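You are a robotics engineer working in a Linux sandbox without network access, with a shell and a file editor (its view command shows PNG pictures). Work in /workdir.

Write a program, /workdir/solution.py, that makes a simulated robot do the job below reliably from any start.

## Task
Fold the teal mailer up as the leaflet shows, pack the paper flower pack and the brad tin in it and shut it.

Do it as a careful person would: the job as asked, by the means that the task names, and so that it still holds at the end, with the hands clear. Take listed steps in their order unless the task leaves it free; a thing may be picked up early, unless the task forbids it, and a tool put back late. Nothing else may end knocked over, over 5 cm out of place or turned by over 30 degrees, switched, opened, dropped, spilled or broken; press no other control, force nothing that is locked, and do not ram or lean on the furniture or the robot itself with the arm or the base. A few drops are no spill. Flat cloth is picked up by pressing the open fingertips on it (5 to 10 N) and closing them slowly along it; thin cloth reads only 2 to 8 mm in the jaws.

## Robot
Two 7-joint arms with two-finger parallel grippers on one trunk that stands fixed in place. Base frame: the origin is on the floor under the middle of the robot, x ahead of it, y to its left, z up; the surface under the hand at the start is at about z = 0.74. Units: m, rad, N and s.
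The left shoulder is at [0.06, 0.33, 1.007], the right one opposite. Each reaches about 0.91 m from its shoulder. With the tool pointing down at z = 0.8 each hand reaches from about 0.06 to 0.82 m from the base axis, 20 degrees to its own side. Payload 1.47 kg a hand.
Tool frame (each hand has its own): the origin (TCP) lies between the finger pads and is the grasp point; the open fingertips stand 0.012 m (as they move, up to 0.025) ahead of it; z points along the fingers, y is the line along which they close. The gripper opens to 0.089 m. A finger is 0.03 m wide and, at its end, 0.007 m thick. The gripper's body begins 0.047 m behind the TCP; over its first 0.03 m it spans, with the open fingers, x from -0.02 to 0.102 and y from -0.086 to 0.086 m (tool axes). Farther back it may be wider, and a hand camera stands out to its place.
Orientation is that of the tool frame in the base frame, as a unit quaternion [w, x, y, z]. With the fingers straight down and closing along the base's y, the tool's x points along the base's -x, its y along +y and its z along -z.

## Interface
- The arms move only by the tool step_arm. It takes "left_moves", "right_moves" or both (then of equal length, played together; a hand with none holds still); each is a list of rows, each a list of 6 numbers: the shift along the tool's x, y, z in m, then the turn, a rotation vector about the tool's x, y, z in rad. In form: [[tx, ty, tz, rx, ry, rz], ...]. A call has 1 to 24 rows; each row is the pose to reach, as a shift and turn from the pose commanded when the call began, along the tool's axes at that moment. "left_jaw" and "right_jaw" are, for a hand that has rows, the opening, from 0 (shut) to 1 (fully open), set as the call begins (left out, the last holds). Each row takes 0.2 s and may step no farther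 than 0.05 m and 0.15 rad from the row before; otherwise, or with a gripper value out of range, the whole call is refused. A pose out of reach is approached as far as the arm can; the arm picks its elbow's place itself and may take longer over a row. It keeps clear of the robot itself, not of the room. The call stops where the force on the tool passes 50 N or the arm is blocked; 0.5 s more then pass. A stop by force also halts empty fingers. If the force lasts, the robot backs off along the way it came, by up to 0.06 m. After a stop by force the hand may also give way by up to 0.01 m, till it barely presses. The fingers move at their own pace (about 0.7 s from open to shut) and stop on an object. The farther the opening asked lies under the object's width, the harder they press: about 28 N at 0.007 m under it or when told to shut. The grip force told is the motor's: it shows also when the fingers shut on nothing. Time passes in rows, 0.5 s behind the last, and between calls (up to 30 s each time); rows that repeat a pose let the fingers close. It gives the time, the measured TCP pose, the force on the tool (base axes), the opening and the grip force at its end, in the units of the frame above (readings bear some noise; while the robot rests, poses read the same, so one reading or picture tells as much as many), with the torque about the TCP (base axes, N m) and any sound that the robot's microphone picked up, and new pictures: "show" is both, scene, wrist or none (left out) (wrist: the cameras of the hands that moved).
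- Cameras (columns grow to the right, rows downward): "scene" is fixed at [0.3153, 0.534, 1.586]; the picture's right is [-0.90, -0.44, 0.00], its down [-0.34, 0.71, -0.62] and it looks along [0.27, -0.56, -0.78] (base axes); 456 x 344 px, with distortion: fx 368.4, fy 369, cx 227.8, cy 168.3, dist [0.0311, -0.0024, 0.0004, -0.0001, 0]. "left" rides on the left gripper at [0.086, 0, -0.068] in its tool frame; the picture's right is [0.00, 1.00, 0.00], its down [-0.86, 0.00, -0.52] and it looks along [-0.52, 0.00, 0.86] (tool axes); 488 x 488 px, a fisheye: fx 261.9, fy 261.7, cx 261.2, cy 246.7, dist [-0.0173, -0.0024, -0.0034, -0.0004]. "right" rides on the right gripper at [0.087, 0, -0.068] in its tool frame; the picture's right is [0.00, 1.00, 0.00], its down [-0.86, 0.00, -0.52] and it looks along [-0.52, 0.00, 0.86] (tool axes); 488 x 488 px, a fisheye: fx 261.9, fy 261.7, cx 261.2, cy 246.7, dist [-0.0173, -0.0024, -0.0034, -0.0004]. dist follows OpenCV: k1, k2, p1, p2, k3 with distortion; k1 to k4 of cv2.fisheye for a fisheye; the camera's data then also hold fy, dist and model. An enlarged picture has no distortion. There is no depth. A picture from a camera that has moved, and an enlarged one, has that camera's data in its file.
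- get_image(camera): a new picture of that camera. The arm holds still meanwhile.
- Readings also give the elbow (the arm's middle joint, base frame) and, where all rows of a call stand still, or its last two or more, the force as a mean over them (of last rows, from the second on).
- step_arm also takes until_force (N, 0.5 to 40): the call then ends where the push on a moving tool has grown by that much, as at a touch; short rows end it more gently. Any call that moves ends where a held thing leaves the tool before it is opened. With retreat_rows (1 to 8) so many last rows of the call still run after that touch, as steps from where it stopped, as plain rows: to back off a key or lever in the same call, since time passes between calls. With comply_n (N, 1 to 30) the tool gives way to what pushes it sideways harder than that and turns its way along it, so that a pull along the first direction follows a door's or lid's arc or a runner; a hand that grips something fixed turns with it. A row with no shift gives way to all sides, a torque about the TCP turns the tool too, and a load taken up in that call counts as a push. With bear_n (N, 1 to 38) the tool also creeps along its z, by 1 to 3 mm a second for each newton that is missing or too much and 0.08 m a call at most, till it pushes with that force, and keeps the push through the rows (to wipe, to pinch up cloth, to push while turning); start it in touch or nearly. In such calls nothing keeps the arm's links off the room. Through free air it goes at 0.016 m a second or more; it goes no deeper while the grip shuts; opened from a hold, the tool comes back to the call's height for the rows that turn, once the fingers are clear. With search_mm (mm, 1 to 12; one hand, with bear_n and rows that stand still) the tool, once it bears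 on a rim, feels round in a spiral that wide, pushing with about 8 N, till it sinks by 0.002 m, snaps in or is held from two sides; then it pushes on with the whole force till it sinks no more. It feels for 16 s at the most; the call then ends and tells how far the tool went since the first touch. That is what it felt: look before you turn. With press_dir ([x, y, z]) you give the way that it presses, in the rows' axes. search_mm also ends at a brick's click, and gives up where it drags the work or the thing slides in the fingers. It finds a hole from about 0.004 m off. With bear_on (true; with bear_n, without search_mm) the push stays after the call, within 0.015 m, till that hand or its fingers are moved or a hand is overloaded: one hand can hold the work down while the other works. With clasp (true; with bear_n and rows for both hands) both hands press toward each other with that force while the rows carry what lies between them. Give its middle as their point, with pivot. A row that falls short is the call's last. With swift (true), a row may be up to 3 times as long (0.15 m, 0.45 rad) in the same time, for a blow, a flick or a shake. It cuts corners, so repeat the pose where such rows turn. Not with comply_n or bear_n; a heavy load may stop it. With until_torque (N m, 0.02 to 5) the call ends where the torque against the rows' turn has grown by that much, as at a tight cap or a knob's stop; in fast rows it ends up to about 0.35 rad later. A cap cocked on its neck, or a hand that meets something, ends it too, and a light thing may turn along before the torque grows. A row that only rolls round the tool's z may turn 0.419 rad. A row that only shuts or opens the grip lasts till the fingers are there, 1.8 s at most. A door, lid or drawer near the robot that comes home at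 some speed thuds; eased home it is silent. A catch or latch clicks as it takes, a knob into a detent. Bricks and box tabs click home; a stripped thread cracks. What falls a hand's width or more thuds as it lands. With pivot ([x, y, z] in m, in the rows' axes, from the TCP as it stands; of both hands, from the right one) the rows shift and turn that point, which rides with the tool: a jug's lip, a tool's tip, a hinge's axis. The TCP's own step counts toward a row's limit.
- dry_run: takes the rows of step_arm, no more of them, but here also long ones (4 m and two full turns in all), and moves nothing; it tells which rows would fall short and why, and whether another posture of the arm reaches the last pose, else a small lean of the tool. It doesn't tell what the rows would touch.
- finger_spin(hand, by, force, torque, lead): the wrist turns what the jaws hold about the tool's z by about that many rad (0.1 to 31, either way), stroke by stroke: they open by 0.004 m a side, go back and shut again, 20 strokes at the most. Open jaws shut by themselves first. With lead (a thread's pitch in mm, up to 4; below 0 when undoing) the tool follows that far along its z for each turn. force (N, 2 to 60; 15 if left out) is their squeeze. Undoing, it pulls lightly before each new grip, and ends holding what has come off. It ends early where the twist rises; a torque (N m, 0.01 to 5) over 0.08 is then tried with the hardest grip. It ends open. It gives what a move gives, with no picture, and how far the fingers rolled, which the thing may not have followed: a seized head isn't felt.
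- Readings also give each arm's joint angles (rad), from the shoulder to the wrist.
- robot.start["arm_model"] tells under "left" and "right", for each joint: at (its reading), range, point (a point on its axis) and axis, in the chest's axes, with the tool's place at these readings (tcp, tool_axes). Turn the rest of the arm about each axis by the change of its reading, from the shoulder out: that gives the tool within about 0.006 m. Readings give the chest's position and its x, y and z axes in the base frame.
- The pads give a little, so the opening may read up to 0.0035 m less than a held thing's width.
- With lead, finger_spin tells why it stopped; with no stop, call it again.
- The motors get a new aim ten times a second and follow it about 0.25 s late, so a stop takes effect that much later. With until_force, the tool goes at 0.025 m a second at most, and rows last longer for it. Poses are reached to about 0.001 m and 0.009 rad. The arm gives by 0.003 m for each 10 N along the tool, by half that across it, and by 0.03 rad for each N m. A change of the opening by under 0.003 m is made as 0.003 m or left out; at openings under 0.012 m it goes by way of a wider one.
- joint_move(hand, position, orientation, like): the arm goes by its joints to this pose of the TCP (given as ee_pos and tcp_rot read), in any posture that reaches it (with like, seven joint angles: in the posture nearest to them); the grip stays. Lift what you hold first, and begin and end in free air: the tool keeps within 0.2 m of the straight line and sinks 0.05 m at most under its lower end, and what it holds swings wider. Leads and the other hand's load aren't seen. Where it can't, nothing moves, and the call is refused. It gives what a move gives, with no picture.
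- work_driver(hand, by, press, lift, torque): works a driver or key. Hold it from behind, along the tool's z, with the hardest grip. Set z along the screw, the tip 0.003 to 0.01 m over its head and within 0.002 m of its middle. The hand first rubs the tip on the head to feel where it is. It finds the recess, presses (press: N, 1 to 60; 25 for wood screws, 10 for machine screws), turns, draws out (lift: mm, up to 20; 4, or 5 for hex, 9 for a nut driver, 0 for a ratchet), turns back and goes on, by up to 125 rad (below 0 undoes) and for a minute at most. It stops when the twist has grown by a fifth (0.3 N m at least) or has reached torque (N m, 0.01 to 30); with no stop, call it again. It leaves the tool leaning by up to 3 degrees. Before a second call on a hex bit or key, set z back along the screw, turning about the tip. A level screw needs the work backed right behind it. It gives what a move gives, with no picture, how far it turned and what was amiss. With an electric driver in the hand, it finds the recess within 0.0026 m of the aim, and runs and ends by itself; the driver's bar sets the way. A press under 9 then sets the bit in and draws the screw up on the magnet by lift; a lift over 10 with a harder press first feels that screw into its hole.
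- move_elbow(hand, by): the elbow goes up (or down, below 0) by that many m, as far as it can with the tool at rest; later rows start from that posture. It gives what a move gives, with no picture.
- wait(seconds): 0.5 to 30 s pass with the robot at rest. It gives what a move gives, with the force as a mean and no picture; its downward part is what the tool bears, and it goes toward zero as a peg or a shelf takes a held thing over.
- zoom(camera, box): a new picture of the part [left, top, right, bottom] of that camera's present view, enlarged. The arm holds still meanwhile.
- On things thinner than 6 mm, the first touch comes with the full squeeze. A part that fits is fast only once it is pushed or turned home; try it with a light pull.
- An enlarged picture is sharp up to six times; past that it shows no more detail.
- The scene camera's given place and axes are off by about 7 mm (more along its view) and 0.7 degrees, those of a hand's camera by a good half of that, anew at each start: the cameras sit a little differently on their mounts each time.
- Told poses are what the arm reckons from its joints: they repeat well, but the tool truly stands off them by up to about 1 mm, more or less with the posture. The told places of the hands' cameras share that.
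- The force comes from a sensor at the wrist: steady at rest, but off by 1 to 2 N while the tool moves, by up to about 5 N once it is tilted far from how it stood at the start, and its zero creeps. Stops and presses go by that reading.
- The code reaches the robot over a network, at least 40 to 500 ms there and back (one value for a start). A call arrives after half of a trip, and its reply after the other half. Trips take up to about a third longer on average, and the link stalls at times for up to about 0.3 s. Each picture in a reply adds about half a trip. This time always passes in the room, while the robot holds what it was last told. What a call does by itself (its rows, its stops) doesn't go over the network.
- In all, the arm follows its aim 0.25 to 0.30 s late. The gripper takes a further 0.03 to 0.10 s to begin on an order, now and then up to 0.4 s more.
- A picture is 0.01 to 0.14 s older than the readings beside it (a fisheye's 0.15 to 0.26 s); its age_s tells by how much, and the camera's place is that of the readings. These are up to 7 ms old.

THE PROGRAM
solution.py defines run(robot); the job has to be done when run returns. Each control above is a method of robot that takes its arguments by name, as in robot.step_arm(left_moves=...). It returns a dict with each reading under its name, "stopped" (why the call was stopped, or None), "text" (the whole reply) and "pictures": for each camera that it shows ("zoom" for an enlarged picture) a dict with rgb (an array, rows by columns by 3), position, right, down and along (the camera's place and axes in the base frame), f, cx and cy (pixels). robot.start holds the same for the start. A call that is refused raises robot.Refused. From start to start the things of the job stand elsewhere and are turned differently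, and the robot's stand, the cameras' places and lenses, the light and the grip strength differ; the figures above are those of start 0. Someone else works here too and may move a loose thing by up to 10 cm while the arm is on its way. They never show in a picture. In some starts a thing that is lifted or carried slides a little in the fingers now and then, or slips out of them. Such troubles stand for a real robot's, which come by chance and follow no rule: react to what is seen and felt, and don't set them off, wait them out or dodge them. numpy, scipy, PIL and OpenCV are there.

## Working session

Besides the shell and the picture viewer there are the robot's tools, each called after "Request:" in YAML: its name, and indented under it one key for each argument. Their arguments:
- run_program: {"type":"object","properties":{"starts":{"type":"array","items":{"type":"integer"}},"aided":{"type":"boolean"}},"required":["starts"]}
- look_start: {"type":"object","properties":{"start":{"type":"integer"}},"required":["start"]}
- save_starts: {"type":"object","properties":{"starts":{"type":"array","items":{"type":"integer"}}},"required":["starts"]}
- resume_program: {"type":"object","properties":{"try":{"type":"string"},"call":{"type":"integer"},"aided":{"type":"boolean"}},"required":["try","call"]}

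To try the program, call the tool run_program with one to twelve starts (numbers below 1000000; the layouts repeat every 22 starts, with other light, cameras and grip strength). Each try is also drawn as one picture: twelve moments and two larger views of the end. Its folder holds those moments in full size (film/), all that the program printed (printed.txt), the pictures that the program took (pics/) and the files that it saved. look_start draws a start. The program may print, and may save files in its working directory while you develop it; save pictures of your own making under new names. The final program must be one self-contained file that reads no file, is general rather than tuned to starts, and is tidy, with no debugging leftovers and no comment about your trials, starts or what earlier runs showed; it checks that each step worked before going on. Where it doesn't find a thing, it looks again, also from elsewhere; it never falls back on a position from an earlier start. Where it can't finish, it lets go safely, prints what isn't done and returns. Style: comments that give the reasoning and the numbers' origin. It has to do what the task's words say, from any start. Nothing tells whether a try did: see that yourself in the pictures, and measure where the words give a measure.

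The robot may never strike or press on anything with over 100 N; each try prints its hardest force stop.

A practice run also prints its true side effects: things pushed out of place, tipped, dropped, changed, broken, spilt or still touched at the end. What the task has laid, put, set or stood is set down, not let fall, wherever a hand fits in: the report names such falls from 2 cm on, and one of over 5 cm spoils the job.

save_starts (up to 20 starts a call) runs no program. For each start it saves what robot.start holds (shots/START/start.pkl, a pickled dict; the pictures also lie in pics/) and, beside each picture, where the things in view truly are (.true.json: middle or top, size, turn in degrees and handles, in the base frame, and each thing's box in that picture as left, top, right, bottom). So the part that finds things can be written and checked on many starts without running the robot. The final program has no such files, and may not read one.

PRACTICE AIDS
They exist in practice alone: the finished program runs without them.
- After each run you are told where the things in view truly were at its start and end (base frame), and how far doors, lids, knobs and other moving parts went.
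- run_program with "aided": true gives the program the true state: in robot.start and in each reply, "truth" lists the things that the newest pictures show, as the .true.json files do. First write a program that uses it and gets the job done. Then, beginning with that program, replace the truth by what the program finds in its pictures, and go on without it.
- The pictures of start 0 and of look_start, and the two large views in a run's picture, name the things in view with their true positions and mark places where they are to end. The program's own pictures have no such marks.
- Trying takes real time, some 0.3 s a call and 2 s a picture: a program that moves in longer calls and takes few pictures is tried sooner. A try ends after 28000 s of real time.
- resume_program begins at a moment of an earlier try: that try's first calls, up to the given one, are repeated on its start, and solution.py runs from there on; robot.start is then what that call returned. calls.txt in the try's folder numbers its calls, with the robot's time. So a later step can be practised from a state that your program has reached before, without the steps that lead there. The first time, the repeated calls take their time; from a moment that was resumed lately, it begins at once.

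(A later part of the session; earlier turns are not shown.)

View /workdir/w/end_099.png

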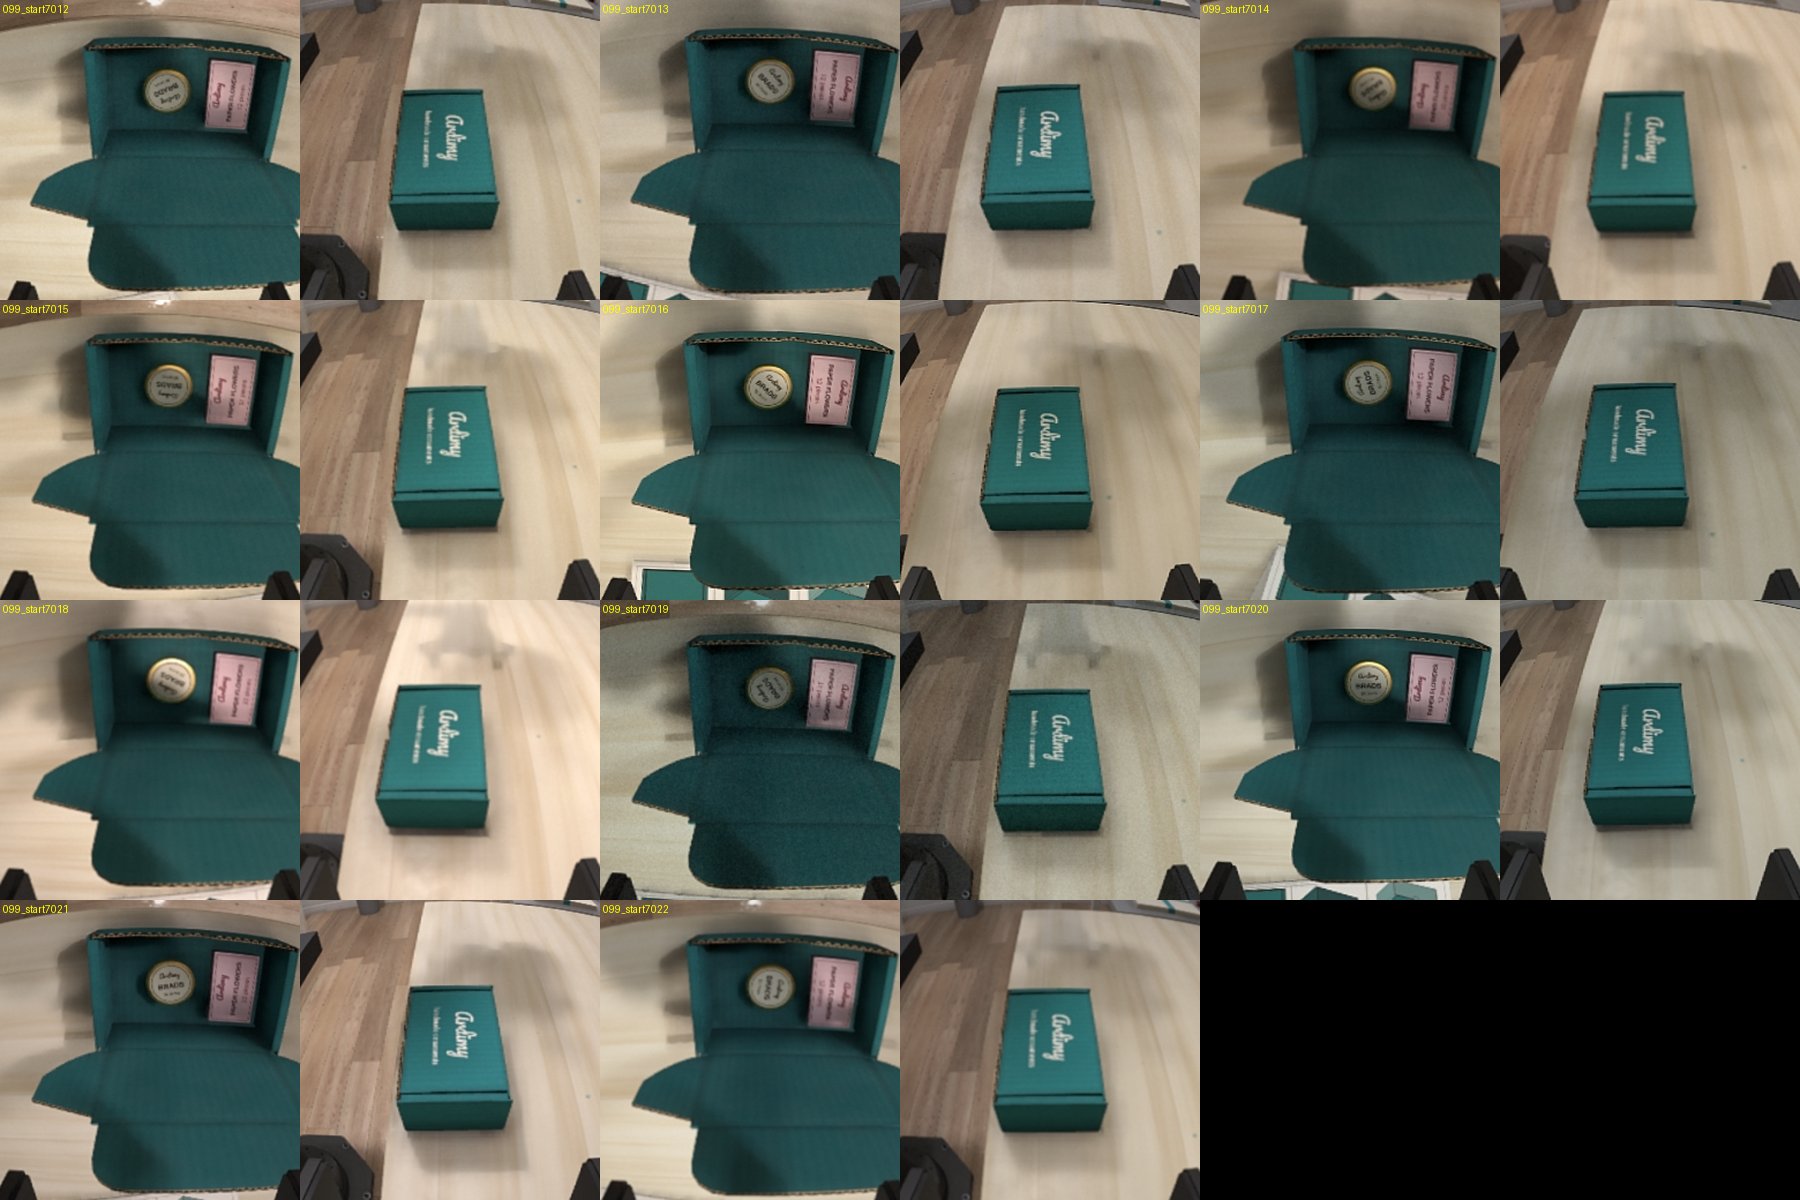

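```bash
cd /workdir && cat w/s5_task.py
```

```text
# ---------------------------------------------------------------------------------------------
# The job
# ---------------------------------------------------------------------------------------------

TRIES = 4
TABLE_Z = 740               # as the task gives it
HAND_SWEEP = 155            # about an upright tool, hand and camera reach 140
BESIDE = 300                # from the mailer's middle: a hand can turn there, clear of the wing
DROP = 18                   # farther from the middle, the finger links would meet a side wall
# A side strip passes between the wing and the back ear's corner only while the back wall stands
# at 84 to 90.5.
SQUARE = 87.3
WALLS = ("front wall", "back wall")
LID_PARTS = ("lid", "flap", "left wing", "right wing")


def ears(hand):
    return f"{hand} front ear", f"{hand} back ear"


def strip(hand):
    return f"{hand} outer wall", f"{hand} wall top", f"{hand} inner wall"


class Job:
    def __init__(self, robot):
        self.arms = Arms(robot)
        self.mounts = {hand: np.zeros(6) for hand in HANDS}
        self.shape = None
        self.edge = None
        self.wedge_trim = -1.5  # in x, for a wall midway in its range; corrected after a miss
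        self.finished = []
        # Side by side, each clear of the wings (|v| 74) and of the fingers that set the next down.
        self.things = [Thing("paper flower pack", 75, 46, pink, 0, 44),
                       Thing("brad tin", 49, 49, gold, 0.86, -DROP)]

    def steps(self):
        """In order: what is to be done, how, the joints that it moves and what shows it done."""
        def within(least, most, *joints):
            return lambda: all(least < self.shape[joint] < most for joint in joints)

        # Till a side is locked, the lid's weight can tip the mailer over onto its back.
        loose = ("pitch",) + WALLS
        yield "front wall up", self.raise_front_wall, WALLS[:1], within(45, 110, "front wall")
        yield "back wall up", self.raise_back_wall, loose, within(50, 110, "back wall")
        for hand in HANDS:
            yield (f"{hand} ears in", lambda: self.fold_ears(hand), loose + ears(hand),
                   within(84, 125, *ears(hand)))
        for hand in HANDS[::-1]:
            yield (f"{hand} side wall locked", lambda: self.fold_side(hand), loose + strip(hand),
                   within(78, 102, *WALLS, strip(hand)[0]))
        for thing in self.things:
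            yield f"{thing.name} packed", lambda: self.pack(thing), (), lambda: self.packed(thing)
        yield "flap creased", self.crease_flap, LID_PARTS, within(35, 110, "flap")
        # Outside the front wall, the flap would spring back to about 60.
        yield ("flap tucked in", self.tuck_flap, LID_PARTS,
               lambda: self.shape["lid"] > 58 and self.shape["flap"] > 90)
        yield "lid shut", self.shut_lid, LID_PARTS, within(82, 105, "lid", "flap")

    def run(self):
        self.arms.raise_elbows()
        self.survey()
        for name, action, joints, done in self.steps():
            for _ in range(TRIES):
                before = {joint: self.shape[joint] for joint in joints}
                try:
                    action()
                except Miss as miss:
                    print(f"{name}: {miss}")
                    self.let_go()
                self.look(before)
                if done():
                    self.finished.append(name)
                    break
            else:
                raise Failure(f"{TRIES} tries at '{name}' didn't work")

    def give_up(self, reason):
        self.let_go()
        try:
            self.arms.park(HANDS)
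        except (Miss, Failure) as trouble:
            print(f"parking: {trouble}")
        left = [name for name, *_ in self.steps() if name not in self.finished]
        print(f"Stopped, because {reason}.  Not done: {', '.join(left)}.")

    # -- Moves in the mailer's frame --------------------------------------------------------

    def move(self, paths, **options):
        frame = frame_of(self.shape)
        self.arms.move({hand: [frame @ pose for pose in path] for hand, path in paths.items()},
                       **options)

    def travel(self, goals, posture, jaws):
        frame = frame_of(self.shape)
        self.arms.travel({hand: frame @ pose for hand, pose in goals.items()}, posture, jaws)

    def pinch(self, hand, pose, posture, jaws=30, standoff=60, thickness=CARD, swung=shift()):
        """Slide open fingers over card, ready to stop if they meet its edge, and shut them."""
        self.travel({hand: swung @ backed(pose, standoff)}, posture, jaws)
        self.move({hand: [pose]}, until_force=8)
        self.arms.set_jaws({hand: 0})
        self.check_gap(hand, thickness)

    def check_gap(self, hand, width, tolerance=1.7):
        if abs(self.arms.gap(hand) - width) > tolerance:
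            raise Miss(f"the {hand} jaws hold {self.arms.gap(hand):.1f} mm instead of {width}")
        self.arms.holding.add(hand)

    def unpinch(self, hand, standoff=70):
        self.arms.set_jaws({hand: max(24, self.arms.gap(hand) + 14)}, dwell=1)
        self.arms.move({hand: [backed(self.arms.aim[hand], standoff)]}, step=20)

    def pin(self, hand, point, axes, posture, force):
        """Hold flat card down with the shut tip, till the hand is next moved."""
        self.travel({hand: tool(point + 40 * Z, axes)}, posture, 0)
        self.move({hand: [tool(point + 12 * Z, axes)]}, step=8)
        self.arms.touch(hand, frame_of(self.shape) @ tool(point - 6 * Z, axes))
        self.arms.bear_down(hand, force)

    def unpin(self, hand, way_out):
        self.lift_off(hand, 32)
        self.move({hand: way_out})

    def lift_off(self, hand, height=40):
        self.arms.move({hand: [shift(z=height) @ self.arms.aim[hand]]}, step=15)
        self.arms.resync(hand)

    def let_go(self):
        """Set down what is carried, open each hand and draw it back along its fingers.  A hand
        that holds the mailer goes last, so that the other one can't drag it."""
        for hand in sorted(HANDS, key=lambda hand: hand in self.arms.holding):
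            if self.arms.tcp(hand)[2, 3] < CROSSING + 60:
                try:
                    if hand in self.arms.holding and self.arms.gap(hand) > 42:
                        self.arms.touch(hand, shift(z=-100) @ self.arms.aim[hand])
                    self.unpinch(hand)
                except Miss as miss:
                    print(f"letting go: {miss}")

    # -- Looking ------------------------------------------------------------------------------

    def views(self, hands=HANDS):
        return [View(hand, self.arms.robot.get_image(camera=hand)["pictures"][hand],
                     self.mounts[hand]) for hand in hands]

    def views_from(self, goals, posture):
        """A picture bears its camera's place, so it also serves if the hand has stopped short."""
        try:
            self.arms.travel(goals, posture, WIDE_OPEN)
        except Miss as miss:
            print(f"on the way to look: {miss}")
        return self.views(goals)

    def survey(self):
        """Find the blank and the table's edge.  The blank's known outline, seen from two
        directions, also shows how each camera sits on its mount."""
        for x, y in ((530, 180), (600, 200), (480, 140)):
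            top = self.views_from({hand: survey_pose(hand, x, y) for hand in HANDS}, "down")
            self.shape = find_blank(top, TABLE_Z)
            if self.shape is None:
                continue
            sides = self.views_from({hand: viewpoint(hand) for hand in HANDS}, "side")
            self.mounts = {hand: np.zeros(6) for hand in HANDS}
            self.shape, match = fine_fit(top + sides, self.shape, (), self.mounts)
            self.edge = find_table_edge(top, self.shape)
            if match > 0.6 and self.edge is not None:
                for thing in self.things:
                    thing.place = thing.find(top, TABLE_Z, self.edge)
                return
        raise Failure("the flat mailer is nowhere to be seen")

    def look(self, before=()):
        """With both hands free: the mailer's place and the joints that have been worked on.  These
        stand as expected, or have sprung back halfway, or stand as `before`.  Where that doesn't
        explain the pictures, all joints are fitted, and then the hands look from elsewhere."""
        guesses = [{**self.shape, **{name: (1 - k) * self.shape[name] + k * before[name]
                                     for name in before}} for k in (0, 0.5, 1)]
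        places = [(510, 200, 930), (540, 260, 1010), (480, 160, 1060)]
        if abs(self.shape["y"]) > 100 and self.shape["back wall"] > 30:
            del places[0]       # the upright lid is too near it
        fits = []
        for place in places:
            views = self.views_from({hand: viewpoint(hand, *place) for hand in HANDS}, "side")
            # While most of the mailer is flat, its outline finds it anywhere on the table.
            blank = find_blank(views, TABLE_Z) if self.shape["back wall"] < 30 else None
            if blank is not None:
                guesses.append({**self.shape, **{name: blank[name] for name in PLACE}})
            for joints in (tuple(before), JOINTS):
                shape, match = best_fit(views, guesses, joints)
                if match > 0.8:         # a true fit explains 0.85 of the outline or more
                    self.shape = shape
                    return
                fits.append((match, shape))
        match, self.shape = max(fits, key=lambda fit: fit[0])
        if match < 0.6:
            raise Failure("the mailer can't be made out any more")

    def glance(self, joints):
        """The shape as seen from where the hands are, one of them holding the mailer."""
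        return best_fit(self.views(), [self.shape], joints)[0]

    # -- Where the work is done -------------------------------------------------------------

    def station(self, name):
        """Square to the robot on its middle line: with the front wall over the table's edge, near
        enough to reach across the lid, or far enough out for the hands to pass the trunk."""
        x = {"edge": self.edge + FLOOR_U + 16,
             "swing": 450,
             "fold": max(495, self.edge + 75)}[name]
        return {"x": x, "y": 0.0, "yaw": 0.0}

    def way_to(self, place):
        """Shapes along the straight way from where the mailer is."""
        return [{**self.shape, **{name: (1 - k) * self.shape[name] + k * place[name]
                                  for name in PLACE}} for k in np.linspace(0, 1, 9)]

    def is_at(self, place, limits=(6, 20, 4)):
        return all(abs(self.shape[name] - place[name]) < most for name, most in zip(PLACE, limits))

    # -- The things ---------------------------------------------------------------------------

    def hand_for(self, thing):
        return "left" if thing.place[1] > self.shape["y"] else "right"

    def crowds(self, thing, shape):
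        """Whether a hand that takes the thing could strike what stands up of the mailer."""
        points = outline_points(shape)
        points = points[points[:, 2] > TABLE_Z + 30, :2]
        return (np.linalg.norm(points - thing.place[:2], axis=1) < HAND_SWEEP).any()

    def spot_for(self, thing, shapes):
        """The nearest place where a thing is in reach and clear of the blank in all these shapes,
        of the wings, and of the hands, which roll the sides up to 50 beyond the mailer's middle."""
        hand = self.hand_for(thing)
        side = SIDE[hand]
        spots = np.array([thing.place[:2]] + [(x, side * y) for x in range(600, 700, 10)
                                               for y in range(BESIDE + 10, 500, 10)])
        margin = thing.length / 2 + 20
        clear = spots[:, 0] > self.station("fold")["x"] + 50 + margin
        clear &= side * spots[:, 1] > BESIDE
        clear &= np.linalg.norm(spots - SHOULDER[hand], axis=1) < 640
        for shape in shapes:
            clear &= distance_to_blank(shape, spots) > margin
        if not clear.any():
            raise Failure(f"there is no room to set the {thing.name} aside")
        return min(spots[clear], key=lambda spot: np.linalg.norm(spot - thing.place[:2]))

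    def search(self, thing):
        """Look down on the table from one place after another."""
        for x, y in ((600, 330), (600, -330), (520, 450), (520, -450), (460, 170), (460, -170)):
            hand = "left" if y > 0 else "right"
            views = self.views_from({hand: rigid(facing(Z, X), (x, y, 1040))}, "far")
            thing.place = thing.find(views, TABLE_Z, self.edge)
            self.arms.park([hand])
            if thing.place is not None:
                return
        raise Failure(f"the {thing.name} is nowhere to be seen")

    def over(self, hand, thing, place, height):
        return thing_grip(*place, TABLE_Z + height, thing.width, lean_for(hand, place))

    def grip(self, thing, place, z):
        return thing_grip(*place, z, thing.width, thing.lean)

    def sight(self, hand, thing, place, height):
        """Find a thing from over it.  Where a lamp's glare bleaches it, or the hand hides it, the
        hand turns to look from other sides."""
        views = []
        for heading in (place[2], *(SIDE[hand] * vec(40, 200, 120))):
            self.arms.move({hand: [self.over(hand, thing, (*place[:2], heading), height)]}, dwell=1)
            views += self.views([hand])
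            found = thing.find(views[-1:], TABLE_Z, self.edge, 0.8)
            if found is not None:
                return found
        return thing.find(views, TABLE_Z, self.edge)

    def pick(self, thing):
        """Hover over a thing till a picture finds it where the hand is, then take it."""
        hand = self.hand_for(thing)
        # Of the two ways round, the one that keeps the wrist's last joint off its limit.
        heading = SIDE[hand] * 60
        if thing.oblong:
            heading = SIDE[hand] * 120 + wrap(thing.place[2] - SIDE[hand] * 120, 180)
        place = vec(*thing.place[:2], heading)
        self.arms.travel({hand: self.over(hand, thing, place, 110)}, "down", WIDE_OPEN)
        for height in (110, 45, 45, 45):
            thing.place = self.sight(hand, thing, place, height)
            if thing.place is None or self.crowds(thing, self.shape):
                raise Miss(f"the {thing.name} isn't where it was")
            change = thing.place - place
            change[2] = wrap(change[2], 180) * thing.oblong
            place += change
            if height < 110 and np.abs(change).max() < 3:
                break
        self.arms.move({hand: [self.over(hand, thing, place, 45)]}, dwell=1)
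        self.arms.move({hand: [self.over(hand, thing, place, 0)]}, until_force=5,
                       jaws={hand: thing.width + 26})
        self.arms.set_jaws({hand: thing.width - 8})
        self.check_gap(hand, thing.width, 3.5)
        thing.place, thing.lean = place, lean_for(hand, place)
< truncated lines 304-464 >
... or squeezes it.  So the tips are sent 1 deeper, where
        # they bear 3 N, and the cage has play till it has come to rest.
        heights = {hand: table[hand] - 1 for hand in HANDS}
        go(6, heights, step=4)
        for shape in way:
            self.shape = shape
            go(2, heights, step=5)
            if any(tip_height(hand) > table[hand] + CARD / 3 for hand in HANDS):
                print("a fingertip has ridden up on the blank")
                break
        else:
            go(1, heights, step=1)
        go(3, level(30), step=10)
        self.look()

    def raise_front_wall(self):
        """The right hand pins the floor.  The left one scoops up the overhanging wall, pinches it
        and bends it as far as its flat ears allow."""
        for _ in range(TRIES):
            if not self.is_at(self.station("edge")):
                self.bring_to_edge()
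        if not self.is_at(self.station("edge")):
            raise Miss("the blank isn't at the table's edge")
        pin_axes = tilted("right", 15, X)
        self.pin("right", vec(15, -45, CARD), pin_axes, "far", 22)
        below = shift(z=-8) @ scoop("left", 0, 50)
        self.travel({"left": shift(-25, 0, 70) @ below}, "fork", 50)
        self.move({"left": [shift(x=-25) @ below, below]}, until_force=6)
        self.move({"left": [scoop("left", fold, 50) for fold in sweep(0, 45, 5)]}, step=6)
        for gap in (36, 22, 10):
            self.move({"left": [scoop("left", 45, gap)]}, jaws={"left": gap}, dwell=1)
        self.move({"left": [scoop("left", 45, CARD)]}, jaws={"left": 0}, dwell=3)
        self.check_gap("left", CARD)
        self.move({"left": [wall_grip("left", fold, **FORK) for fold in sweep(45, 90, 7)]})
        # The arms give a little under the scoop's thrust; a new grip takes that strain out.
        for gap in (13, 0):
            self.arms.set_jaws({"left": gap})
        self.check_gap("left", CARD)
        self.unpin("right", [tool(vec(15, -200, 120), pin_axes)])
        self.move({"left": [wall_grip("left", fold, **FORK)
                            for fold in np.r_[sweep(90, 125, 7), sweep(125, 90, 7)]]})
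        self.release_front_wall("left", FORK, "swing")

    def grip_front_wall(self, hand, grip, posture):
        fold, pitch = self.shape["front wall"], self.shape["pitch"]
        # Drawn back in line with the leaning wall, the arm would have both its shoulder and its
        # wrist straight, where it may flip.  So it comes from above and turns in about the edge.
        swung = turn(Y, (90 - fold - pitch) * (grip is VISE), on_front_wall(fold, pitch, WALL))
        self.pinch(hand, wall_grip(hand, fold, pitch=pitch, **grip), posture, 36, 80, swung=swung)
        self.move({hand: [wall_grip(hand, fold + k * (90 - fold), pitch=(1 - k) * pitch, **grip)
                          for k in np.linspace(0, 1, 8)]}, step=15)
        self.shape.update({"front wall": 90, "pitch": 0})

    def carry(self, hand, grip, place):
        self.shape.update(place)
        self.move({hand: [wall_grip(hand, 90, **grip)]}, step=10)

    def release_front_wall(self, hand, grip, station):
        """Ease the wall back to where it rests, so that it doesn't snap from the fingers."""
        self.carry(hand, grip, self.station(station))
        self.move({hand: [wall_grip(hand, fold, **grip) for fold in sweep(90, 70, 7)]})
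        self.unpinch(hand)
        self.shape["front wall"] = 68

    def recentre(self):
        """Bring the mailer back, if it has been moved after its walls were locked."""
        if not self.is_at(self.station("fold"), (15, 25, 8)):
            hand = "left" if self.shape["y"] > 0 else "right"
            self.grip_front_wall(hand, VISE, "vise")
            self.bring_back(hand)

    def bring_back(self, hand):
        self.carry(hand, VISE, self.station("fold"))
        self.unpinch(hand)
        self.look()

    def raise_back_wall(self):
        """With the flap pinned, the floor is swung over onto the lid by its front wall, which
        unfolds meanwhile to spare the wrist.  Bent by 143, the back wall then rests at about 65.
        The swing needs the elbow far out, and the room has space for that on the left."""
        self.grip_front_wall("left", SWING, "swing")
        self.carry("left", SWING, self.station("swing"))
        pin_axes = tilted("right", 15, -Y)
        self.pin("right", vec(248, -35, CARD), pin_axes, "far", 12)

        def swing(first, last):
            self.move({"left": [wall_grip("left", 90 - 58 * pitch / 140, pitch=pitch, **SWING)
                                for pitch in sweep(first, last, 5)]}, step=15)

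        swing(0, 143)
        swing(143, 80)
        self.unpin("right", [tool(vec(*point), pin_axes)
                             for point in ((248, -200, 60), (100, -260, 150))])
        swing(80, 0)
        self.shape.update({"back wall": 65, "lid": 2})
        self.release_front_wall("left", SWING, "fold")

    # -- Ears and sides -----------------------------------------------------------------------

    def fold_ears(self, hand):
        """Each ear is swept almost onto its wall, from where it springs back to about 95."""
        holder = OTHER[hand]
        self.grip_front_wall(holder, VISE, "vise")
        self.carry(holder, VISE, self.station("fold"))
        self.travel({hand: ear_pose(hand, 95, 180, 60)}, "side", 0)
        for end, u, most in ((1, 95, 170), (-1, -75, 165)):
            self.move({hand: [ear_pose(hand, u, 170), ear_pose(hand, u, 122)]}, step=12)
            self.move({hand: [ear_push(hand, end, fold) for fold in sweep(-10, most, 9)]}, step=8)
            self.move({hand: [ear_push(hand, end, fold) for fold in sweep(most, 70, 12)]
                       + [ear_pose(hand, end * 25, 170, 45)]}, step=15)
        self.shape.update({"back wall": 62, **dict.fromkeys(ears(hand), 95)})
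        self.release_front_wall(holder, VISE, "fold")

    def square_walls(self, hand):
        """This hand rights the back wall and wedges both walls; the other one then leaves the
        front wall and pinches the far ears together, which holds the walls up."""
        holder = OTHER[hand]
        self.grip_front_wall(holder, VISE, "vise")
        self.carry(holder, VISE, self.station("fold"))
        # The back wall sinks a little as the mailer is handled, and the front wall may have slid
        # in the jaws.
        self.arms.travel({hand: viewpoint(hand)}, "side", WIDE_OPEN)
        seen = self.glance(WALLS + ears(hand))
        self.shape.update({name: seen[name] for name in ("x", "y", "back wall") + ears(hand)})
        lean = 90 - self.shape["back wall"] + 2         # the wall lags the tip by 2
        v = WALL_V + 35 * np.mean([cos(self.shape[ear]) for ear in ears(hand)])

        def wedge(*arguments, **options):
            return shift(x=self.wedge_trim) @ wedge_pose(hand, v, *arguments, **options)

        self.travel({hand: shift(x=-20) @ wedge(lean, 100)}, "down", 0)
        self.move({hand: [wedge(lean, 67)]}, until_force=6)
        # Sent this deep, the tip seats itself between the ears though the mailer be 3 off.
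        wedged = shift(z=-4.5) @ wedge(1, rock=4.5)
        self.move({hand: [wedge(angle) for angle in sweep(lean, 1, 5)] + [wedged]}, step=3)
        self.unpinch(holder, 80)
        self.pinch(holder, side_grip(holder), "down", 40, 80)
        self.move({hand: [shift(x, SIDE[hand] * y, z) @ wedged
                          for x, y, z in ((0, -3, 12), (0, -3, 36), (-20, 80, 76))]}, step=20)
        self.shape.update(dict.fromkeys(WALLS, SQUARE))
        self.arms.travel({hand: viewpoint(hand)}, "side", WIDE_OPEN)
        error = self.glance(WALLS)["back wall"] - SQUARE
        if abs(error) > 3.3:
            # Each mm that the tip works farther back raises the wall by about 1 more, till it
            # misses the front ear and both walls fall.
            self.wedge_trim -= 3 if error < -12 else np.clip(error, -3, 3)
            raise Miss(f"the back wall stands {error:.0f} degrees off")

    def fold_side(self, hand):
        holder = OTHER[hand]
        self.arms.heard = ""
        first = self.shape[strip(holder)[0]] < 78
        if first:
            self.square_walls(hand)
        else:
            self.recentre()
            self.pinch(holder, side_grip(holder), "down", 30, 80, TOP + CARD)

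        def tipped(lift):
            """The holder tips the mailer about its own side, to make room under the strip."""
            return turn(X, SIDE[hand] * lift, (0, SIDE[holder] * FLOOR_V, 0)) @ side_grip(holder)

        def under(k):
            """From 14 below the tipped strip (k = 0) to holding it at 50, the floor level (1)."""
            return shift(z=14 * (k - 1)) @ strip_push(hand, 15 + 35 * k, 0, 45, 62, 15 * (1 - k))

        shares = np.linspace(0, 1, 11)
        self.travel({hand: shift(0, SIDE[hand] * 50, 84) @ under(0)}, "roll", ROLL_GAP)
        self.move({holder: [tipped(lift) for lift in (5, 10, 15)]})
        self.move({hand: [shift(y=SIDE[hand] * 45) @ under(0), under(0)]}, step=12)
        self.move({holder: [tipped(15 * (1 - k)) for k in shares],
                   hand: [under(k) for k in shares]})
        self.shape.update(zip(strip(hand), (44, 7, 6)))     # each of its hinges yields a little
        if first and abs(self.glance(WALLS + strip(hand)[:1])["back wall"] - SQUARE) > 4.5:
            raise Miss("the ears have slid in the jaws")

        # The outer wall comes up, then the inner wall goes over till the jaws straddle both.
        self.move({hand: [strip_push(hand, 50 + 40 * k, 0, 45, 62 - 17 * k) for k in shares]
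                   + [strip_push(hand, 90, 45 * k, 45 - 9 * k, 45 - 7 * k) for k in shares]
                   + [strip_push(hand, 90, 45 + 45 * k, 36 - 9 * k, 38 - 8 * k) for k in shares]})
        self.move({hand: [roll_pose(hand, 90.2, z, tilt, ROLL_GAP, -1)
                          for z, tilt in ((44, 24), (34, 14), (24, 4), (8, 0))]}, step=3)
        self.shape.update(dict.fromkeys(strip(hand), 90))
        # Gripped this low, the tabs are squeezed across the floor to their slots.
        for gap in (26, 18, 10, 0):
            self.move({hand: [roll_pose(hand, 90, 8, 0, max(gap + 2, 9), -1)]},
                      jaws={hand: gap}, step=3, dwell=2)
        self.arms.set_jaws({hand: 24}, dwell=1)
        self.lift_off(hand, 70)
        # The wall's top stands at 64 and gives; sent to 53, the tip presses it level with 17 N,
        # which clicks the tabs home.
        self.arms.set_jaws({hand: 0}, dwell=2)
        for depth in (53.5, 52):
            self.move({hand: [roll_pose(hand, 82, z, 0, 0, 0) for z in (66, depth)]}, step=3)
            self.move({hand: [roll_pose(hand, 85, 90, 0, 0, 0)]}, step=10)
            if self.arms.heard.count("click") >= 2:
                break
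        self.unpinch(holder, 80)

    # -- Lid ----------------------------------------------------------------------------------

    def crease_flap(self):
        """The left hand holds the lid by its wing.  Bent by 100, the flap rests at about 50."""
        self.recentre()
        lid = Lid(self.shape)
        self.pinch("left", lid.wing_grip("left", self.shape["left wing"], lid.lean), "wing")
        self.pinch("right", lid.flap_grip("right", self.shape["flap"]), "flap")
        folds = np.r_[sweep(self.shape["flap"], 100, 7), sweep(100, 52, 7)]
        self.move({"right": [lid.flap_grip("right", fold) for fold in folds]})
        self.unpinch("right")
        self.unpinch("left")
        self.shape["flap"] = 50

    def lower_lid(self, lid):
        """Both hands fold the wings in and lower the lid by them as far as the fingers fit."""
        for hand in HANDS:
            self.pinch(hand, lid.wing_grip(hand, self.shape[hand + " wing"], lid.lean), "wing")
        self.move({hand: [lid.wing_grip(hand, (1 - k) * self.shape[hand + " wing"] + k * 92,
                                        (1 - k) * lid.lean) for k in np.linspace(0, 1, 16)]
                   + [lid.wing_grip(hand, 92, lean) for lean in sweep(0, 54, 5)]
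                   + [lid.wing_grip(hand, 88, 54)] for hand in HANDS})
        self.shape.update({"lid": 53, "left wing": 88, "right wing": 88})

    def leave_wing(self, hand, lid):
        beside = shift(y=3 * SIDE[hand]) @ lid.wing_grip(hand, 88, 54)
        away = shift(y=47 * SIDE[hand]) @ backed(beside, 42)
        self.move({hand: [beside]}, jaws={hand: 22}, dwell=1)
        self.move({hand: [backed(beside, 42), away, shift(z=70) @ away]}, step=12)
        self.arms.resync(hand)

    def tuck_flap(self):
        """Let go now, the lid would spring up again and the flap's 4 N would push the mailer away.
        So the right hand braces both before the left one leaves its wing for the flap."""
        wings_out = Lid(self.shape).lean < 35
        if wings_out:
            self.recentre()
        lid = Lid(self.shape)
        if wings_out:
            self.lower_lid(lid)
            self.leave_wing("right", lid)
        braced = lid.brace("right", 56)
        self.travel({"right": shift(25, 0, 40) @ braced}, "side", lid.BRACE_GAP)
        self.move({"right": [shift(5, 0, 12) @ braced, braced]}, step=6)
        # Lean of the lid, and lean, fold and reach for the tip on the flap.  The tip keeps
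        # sliding toward the hinge, for then its friction holds the lid up against the brace.
        # The flap passes over the front wall at a lean of 56 and is inside it from 60 on.
        stages = ((56, 53, 50, 51), (56, 53, 66, 48), (56, 53, 82, 46), (56, 53, 98, 44),
                  (56, 53, 113, 42), (61, 59, 112, 41), (67, 65, 109, 33), (73, 71, 104, 24))
        ready = lid.flap_push("left", *stages[0][1:], clearance=30)
        if wings_out:
            self.leave_wing("left", lid)
            self.move({"left": [ready]}, jaws={"left": 0})
        else:
            self.travel({"left": ready}, "wing", 0)
        self.move({"left": [lid.flap_push("left", *stage[1:]) for stage in stages],
                   "right": [lid.brace("right", stage[0]) for stage in stages]}, step=5)
        clear = lid.flap_push("left", *stages[-1][1:], clearance=30)
        self.move({"left": [clear, shift(0, 120, 60) @ clear]}, step=20)
        self.move({"right": [shift(12, 0, 40) @ lid.brace("right", stages[-1][0])]}, step=8)
        self.shape.update({"lid": 66, "flap": 105})

    def shut_lid(self):
        """Pressed 3 below its place, which is about 10 N, the lid lies on the walls."""
        lid = Lid(self.shape)
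        self.travel({"right": shift(z=25) @ lid.press("right", lid.lean)}, "far", 0)
        self.move({"right": [lid.press("right", lean) for lean in sweep(lid.lean, 90, 6)]
                   + [shift(z=-3) @ lid.press("right", 90)]}, step=3)
        self.lift_off("right", 60)
        self.shape.update({"lid": 180 - self.shape["back wall"], "flap": 90})


def run(robot):
    job = Job(robot)
    try:
        job.run()
    except (Failure, Miss) as trouble:
        job.give_up(trouble)
```

```bash
cd /workdir && cat w/s1_core.py; sed -n 1,90p runs/099_start7015/calls.txt | tr '\n' ';'
```

```text
"""Fold the teal mailer, pack the paper flower pack and the brad tin in it and shut it.

The job follows the leaflet: front and back wall up, ears in, side walls up and over till
their tabs click, things in, wings and flap in, lid down.  Folded card springs back to about
0.55 of the angle that it was bent by, so every crease is either bent well past its place or
held there by one hand till the other has locked it.

Every step starts from a look with both wrist cameras, to which a hinged model of the mailer
is fitted, and ends with another look that tells whether the step has to be done again.

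Lengths are in mm, angles in degrees, forces in N; a pose is a 4 x 4 matrix.
"""
import re

import cv2
import numpy as np
from scipy.spatial.transform import Rotation

HANDS = ("left", "right")
SIDE = {"left": 1, "right": -1}
OTHER = {"left": "right", "right": "left"}


class Miss(Exception):
    """A move or a check went wrong; the step may be begun again."""


class Failure(Exception):
    """A step can't be done."""


# ---------------------------------------------------------------------------------------------
# Geometry
# ---------------------------------------------------------------------------------------------

X, Y, Z = np.eye(3)


def sin(degrees):
    return np.sin(np.radians(degrees))


def cos(degrees):
    return np.cos(np.radians(degrees))


def vec(*values):
    return np.array(values, float)


def unit(vectors):
    return vectors / np.linalg.norm(vectors, axis=-1, keepdims=True)


def wrap(degrees, period=360):
    return (degrees + period / 2) % period - period / 2


def rigid(axes, origin):
    pose = np.eye(4)
    pose[:3, :3], pose[:3, 3] = axes, origin
    return pose


def shift(x=0.0, y=0.0, z=0.0):
    return rigid(np.eye(3), (x, y, z))


def turn(axis, degrees, about=(0, 0, 0)):
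    """The turn about a unit axis through a point."""
    axes = cv2.Rodrigues(np.radians(degrees) * np.asarray(axis, float))[0]
    return rigid(axes, about - axes @ about)


def apply(pose, points):
    return np.asarray(points) @ pose[:3, :3].T + pose[:3, 3]


def difference(start, end):
    """Shift and rotation vector (rad) from one pose to another, along the first one's axes."""
    step = np.linalg.inv(start) @ end
    return step[:3, 3], Rotation.from_matrix(step[:3, :3]).as_rotvec()


def moved(pose, offset, rotvec):
    """The inverse of difference."""
    return pose @ rigid(cv2.Rodrigues(np.asarray(rotvec, float))[0], offset)


def sweep(first, last, most):
    """Evenly spaced values from first to last, no more than `most` apart."""
    return np.linspace(first, last, int(np.ceil(abs(last - first) / most)) + 1)


# ---------------------------------------------------------------------------------------------
# Arms
# ---------------------------------------------------------------------------------------------

SHOULDER = {hand: vec(60, SIDE[hand] * 330) for hand in HANDS}
WIDE_OPEN = 88.8        # the gap that fully open jaws read
ROW_SHIFT = 45          # a row may take 50 mm ...
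ROW_TURN = 0.13         # ... and 0.15 rad
ROWS_PER_CALL = 24

# A joint move swings the tool about, so it is made only here, well beside and above the mailer.
PARKING = {hand: vec(430, SIDE[hand] * 280, 1030) for hand in HANDS}
CROSSING = 910          # the height at which a hand clears all but the upright lid
HOP = 0.5               # rad; a joint move this short needs no detour

# Joint angles at the parking place from which the rows of each kind of work stay inside the
# joint ranges, found with the arm model.  The arms are mirror images, so one set serves both.
POSTURES = {
    "side": [-0.26, -0.19, -0.12, 2.27, 0.85, 1.55, -2.18],
    "down": [0.29, -0.36, -0.13, 2.22, -0.05, 1.28, -1.72],
    "far": [0.17, -0.36, -0.03, 2.22, -0.01, 1.28, 0.2],
    "fork": [0.66, -0.98, -0.48, 2.83, -1.04, 0.64, -0.67],
    "swing": [1.02, -1.03, -1.24, 2.5, 0.25, 0.96, -2.01],
    "vise": [-0.06, -0.15, -0.12, 2.07, -2.66, -0.96, -2.05],
    "roll": [-0.21, 0.02, -0.12, 2.01, -2.43, -1.19, -0.55],
    "wing": [-0.88, -0.41, 0.63, 2.2, 0.64, 1.49, -2.0],
    "flap": [-0.3, -0.1, -0.14, 2.26, 0.94, 1.67, 0.89],
}


def above(pose):
    return shift(z=max(0, CROSSING - pose[2, 3])) @ pose


class Arms:
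    """Moves the tools along paths of poses in the base frame."""

    def __init__(self, robot):
        self.robot = robot
        self.reading = robot.start
        self.aim = {hand: self.tcp(hand) for hand in HANDS}
        self.holding = set()        # the hands that have a checked grip on something
        self.heard = ""

    def tcp(self, hand):
        w, x, y, z = self.reading[hand + "_tcp_rot"]
        return rigid(Rotation.from_quat([x, y, z, w]).as_matrix(),
                     1000 * np.array(self.reading[hand + "_ee_pos"]))

    def gap(self, hand):
        return 1000 * self.reading[hand + "_finger_gap"]

    def resync(self, hand, always=False):
        """Rows count from the pose last commanded, which the robot changes after stops and
        presses.  Where the tool bears no load, the measured pose is that pose, give or take
        the 1 mm and 0.009 rad to which poses are reached."""
        offset, rotvec = difference(self.aim[hand], self.tcp(hand))
        if always or np.linalg.norm(offset) > 2 or np.linalg.norm(rotvec) > 0.018:
            self.aim[hand] = self.tcp(hand)

    def move(self, paths, step=ROW_SHIFT, jaws=None, dwell=0, **options):
        """Run the hands through their paths in lockstep, at most `step` per row, and rest for
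        `dwell` rows.  `jaws` are gaps.  Raises Miss where a call stops or falls short."""
        rows = self._rows(paths, step, dwell)
        for hand, gap in (jaws or {}).items():
            options[hand + "_jaw"] = float(min(1.0, gap / WIDE_OPEN))
            self.holding.discard(hand)
        first = 0
        while first < len(next(iter(rows.values()))):
            for hand, poses in rows.items():
                part = poses[first:first + ROWS_PER_CALL]
                steps = [difference(self.aim[hand], pose) for pose in part]
                options[hand + "_moves"] = [np.r_[s / 1000, r].tolist() for s, r in steps]
                self.aim[hand] = part[-1]
            try:
                self._call(self.robot.step_arm, list(rows), **options)
                first += ROWS_PER_CALL
            except Miss as miss:
                # The robot also stops when card that only lay between the pads snaps away.
                snap = re.search(r"row (\d+) \((\w+) hand\): the held thing left", str(miss))
                if not snap or snap[2] in self.holding:
                    raise
                first += max(1, int(snap[1]) - 1)

    def _rows(self, paths, step, dwell):
        rows = {hand: [self.aim[hand]] for hand in paths}
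        for index in range(max(len(path) for path in paths.values())):
            legs = {hand: difference(rows[hand][-1], path[min(index, len(path) - 1)])
                    for hand, path in paths.items()}
            count = max(max(np.linalg.norm(s) / step, np.linalg.norm(r) / ROW_TURN, 1)
                        for s, r in legs.values())
            count = int(np.ceil(count - 1e-6))
            for hand, (s, r) in legs.items():
                start = rows[hand][-1]
                rows[hand] += [moved(start, s * k / count, r * k / count)
                               for k in range(1, count + 1)]
        return {hand: poses[1:] + poses[-1:] * dwell for hand, poses in rows.items()}

    def _call(self, control, hands, **arguments):
        try:
            self.reading = control(**arguments)
            lines = self.reading["text"].splitlines()
            self.heard += " ".join(line for line in lines if line.startswith("heard"))
            trouble = self.reading["stopped"] or " ".join(
                line for line in lines if "out of reach" in line)
        except self.robot.Refused as refusal:
            trouble = f"refused: {refusal}"
        if trouble:
            for hand in hands:
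                self.resync(hand, always=True)
            raise Miss(trouble)

    def touch(self, hand, pose):
        """Creep toward a pose till the tool meets something."""
        try:
            self.move({hand: [pose]}, step=2, until_force=3)
        except Miss:
            if self.reading["stopped"]:
                return
            raise
        raise Miss(f"the {hand} hand touched nothing")

    def bear_down(self, hand, force):
        """Press on what the tool touches, till the hand is next moved.  bear_n overshoots if much
        of the force is missing, so the arm's give, 0.3 for each N, is taken up first."""
        for _ in range(3):
            missing = force - self.reading[hand + "_wrist_force"][2]
            self.move({hand: [shift(z=-0.3 * missing) @ self.aim[hand]]}, step=2, dwell=1)
        self.move({hand: [self.aim[hand]]}, dwell=4, bear_n=force, bear_on=True,
                  press_dir=(-self.aim[hand][2, :3]).tolist())
        self.resync(hand)

    def set_jaws(self, jaws, dwell=3):
        self.move({hand: [self.aim[hand]] for hand in jaws}, jaws=jaws, dwell=dwell)

    def raise_elbows(self):
        """A low elbow swings wide as its hand draws back, and the room is narrow.  At its highest
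        it stands over the line from shoulder to wrist."""
        for hand in HANDS:
            self.reading = self.robot.move_elbow(hand=hand, by=0.15)
            self.resync(hand)

    def park(self, hands):
        """Lift free hands clear of the work and take them aside."""
        for hand in hands:
            self.resync(hand)
        if not self._reaches({hand: [above(self.aim[hand]),
                                     rigid(self.aim[hand][:3, :3], PARKING[hand])]
                              for hand in hands}):
            for hand in hands:
                self._rise(hand)

    def _reaches(self, paths):
        """Whether the hands get through their paths without running into a joint's limit."""
        try:
            self.move(paths)
        except Miss:
            if self.reading["stopped"]:
                raise
            return False
        return True

    def _rise(self, hand):
        """Once a hand is up, joint moves take it on from any posture.  If the arm is stretched
        before that, it is drawn in; if the wrist's last joint, which rolls the tool, is at its
        limit, it is eased back."""
        model = self.robot.start["arm_model"][hand]
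        sense = np.sign(np.dot(model["axis"][6], model["tool_axes"][2]))
        eased = self.aim[hand]
        for _ in range(4):
            if self._reaches({hand: [eased, above(eased)]}):
                return
            if "stretched" in self.reading["text"]:
                inward = unit(SHOULDER[hand] - self.aim[hand][:2, 3])
                eased = shift(*(40 * inward)) @ self.aim[hand]
            else:
                roll = -0.3 * sense * np.sign(self.reading[hand + "_joint angles"][6])
                eased = moved(self.aim[hand], 0 * Z, roll * Z)
        raise Failure(f"the {hand} arm can't rise from the work")

    def travel(self, goals, posture, jaws):
        """Bring free hands to their goals by way of the parking place and a posture."""
        self.park(goals)
        for hand in goals:
            self._change_posture(hand, np.array(POSTURES[posture]))
        self.move({hand: [above(goal), goal] for hand, goal in goals.items()},
                  jaws=dict.fromkeys(goals, jaws), dwell=1)
        for hand in goals:
            self.resync(hand)

    def _change_posture(self, hand, goal):
        """A long joint move may take any detour, so this one goes straight, in short hops.
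        Only where the straight way would dip the tool is the way left to the robot."""
        start = np.array(self.reading[hand + "_joint angles"])
        shares = sweep(0, 1, HOP / max(HOP, np.abs(goal - start)[:6].max()))[1:]
        way = start + shares[:, None] * (goal - start)
        if min(self._tool_at(hand, angles)[2, 3] for angles in way) < CROSSING + 15:
            way = [goal]
        for angles in way:
            pose = self._tool_at(hand, angles)
            x, y, z, w = Rotation.from_matrix(pose[:3, :3]).as_quat().tolist()
            self.aim[hand] = pose
            self._call(self.robot.joint_move, [hand], hand=hand, like=angles.tolist(),
                       position=(pose[:3, 3] / 1000).tolist(), orientation=[w, x, y, z])
        self.resync(hand)

    def _tool_at(self, hand, angles):
        model = self.robot.start["arm_model"][hand]
        pose = rigid(np.transpose(self.reading["chest axes"]),
                     1000 * np.array(self.reading["chest position"]))
        for angle, at, axis, point in zip(angles, model["at"], model["axis"], model["point"]):
            pose = pose @ turn(unit(vec(*axis)), np.degrees(angle - at), 1000 * vec(*point))
        return pose @ rigid(np.transpose(model["tool_axes"]), 1000 * vec(*model["tcp"]))
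1 1.4 s move_elbow;2 2.5 s move_elbow;3 5.1 s step_arm;4 7.3 s joint_move;5 10.5 s joint_move;6 13.8 s step_arm;7 14.2 s get_image;8 14.6 s get_image;9 16.8 s step_arm;10 18.3 s joint_move;11 19.8 s joint_move;12 21.3 s joint_move;13 22.8 s joint_move;14 24.6 s step_arm;15 24.9 s get_image;16 25.4 s get_image;17 28.0 s step_arm;18 29.1 s joint_move;19 30.1 s joint_move;20 31.9 s step_arm;21 32.2 s get_image;22 32.7 s get_image;23 35.5 s step_arm;24 37.9 s joint_move;25 40.3 s joint_move;26 42.7 s joint_move;27 45.1 s joint_move;28 48.1 s step_arm;29 50.2 s step_arm;30 52.4 s step_arm;31 53.4 s step_arm;32 55.5 s step_arm;33 56.5 s step_arm;34 57.9 s step_arm;35 59.1 s step_arm;36 60.9 s step_arm;37 62.8 s step_arm;38 64.6 s step_arm;39 66.4 s step_arm;40 68.2 s step_arm;41 70.0 s step_arm;42 71.9 s step_arm;43 73.7 s step_arm;44 74.9 s step_arm;45 76.6 s step_arm;46 79.4 s step_arm;47 81.7 s joint_move;48 84.0 s joint_move;49 86.3 s joint_move;50 88.6 s joint_move;51 90.4 s step_arm;52 90.7 s get_image;53 91.1 s get_image;54 94.0 s step_arm;55 96.4 s joint_move;56 98.7 s joint_move;57 101.8 s step_arm;58 103.4 s step_arm;59 105.9 s step_arm;60 107.7 s step_arm;61 109.2 s step_arm;62 110.4 s step_arm;63 112.2 s step_arm;64 113.5 s step_arm;65 114.7 s step_arm;66 116.3 s step_arm;67 117.7 s step_arm;68 119.4 s step_arm;69 121.8 s step_arm;70 122.9 s joint_move;71 125.1 s joint_move;72 127.3 s joint_move;73 129.1 s step_arm;74 129.4 s get_image;75 129.8 s get_image;76 132.9 s step_arm;77 135.3 s joint_move;78 137.7 s joint_move;79 140.7 s step_arm;80 142.3 s step_arm;81 144.6 s step_arm;82 146.5 s step_arm;83 147.9 s step_arm;84 149.1 s step_arm;85 150.9 s step_arm;86 153.3 s step_arm;87 154.9 s joint_move;88 156.4 s joint_move;89 158.0 s joint_move;90 159.7 s joint_move;
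```

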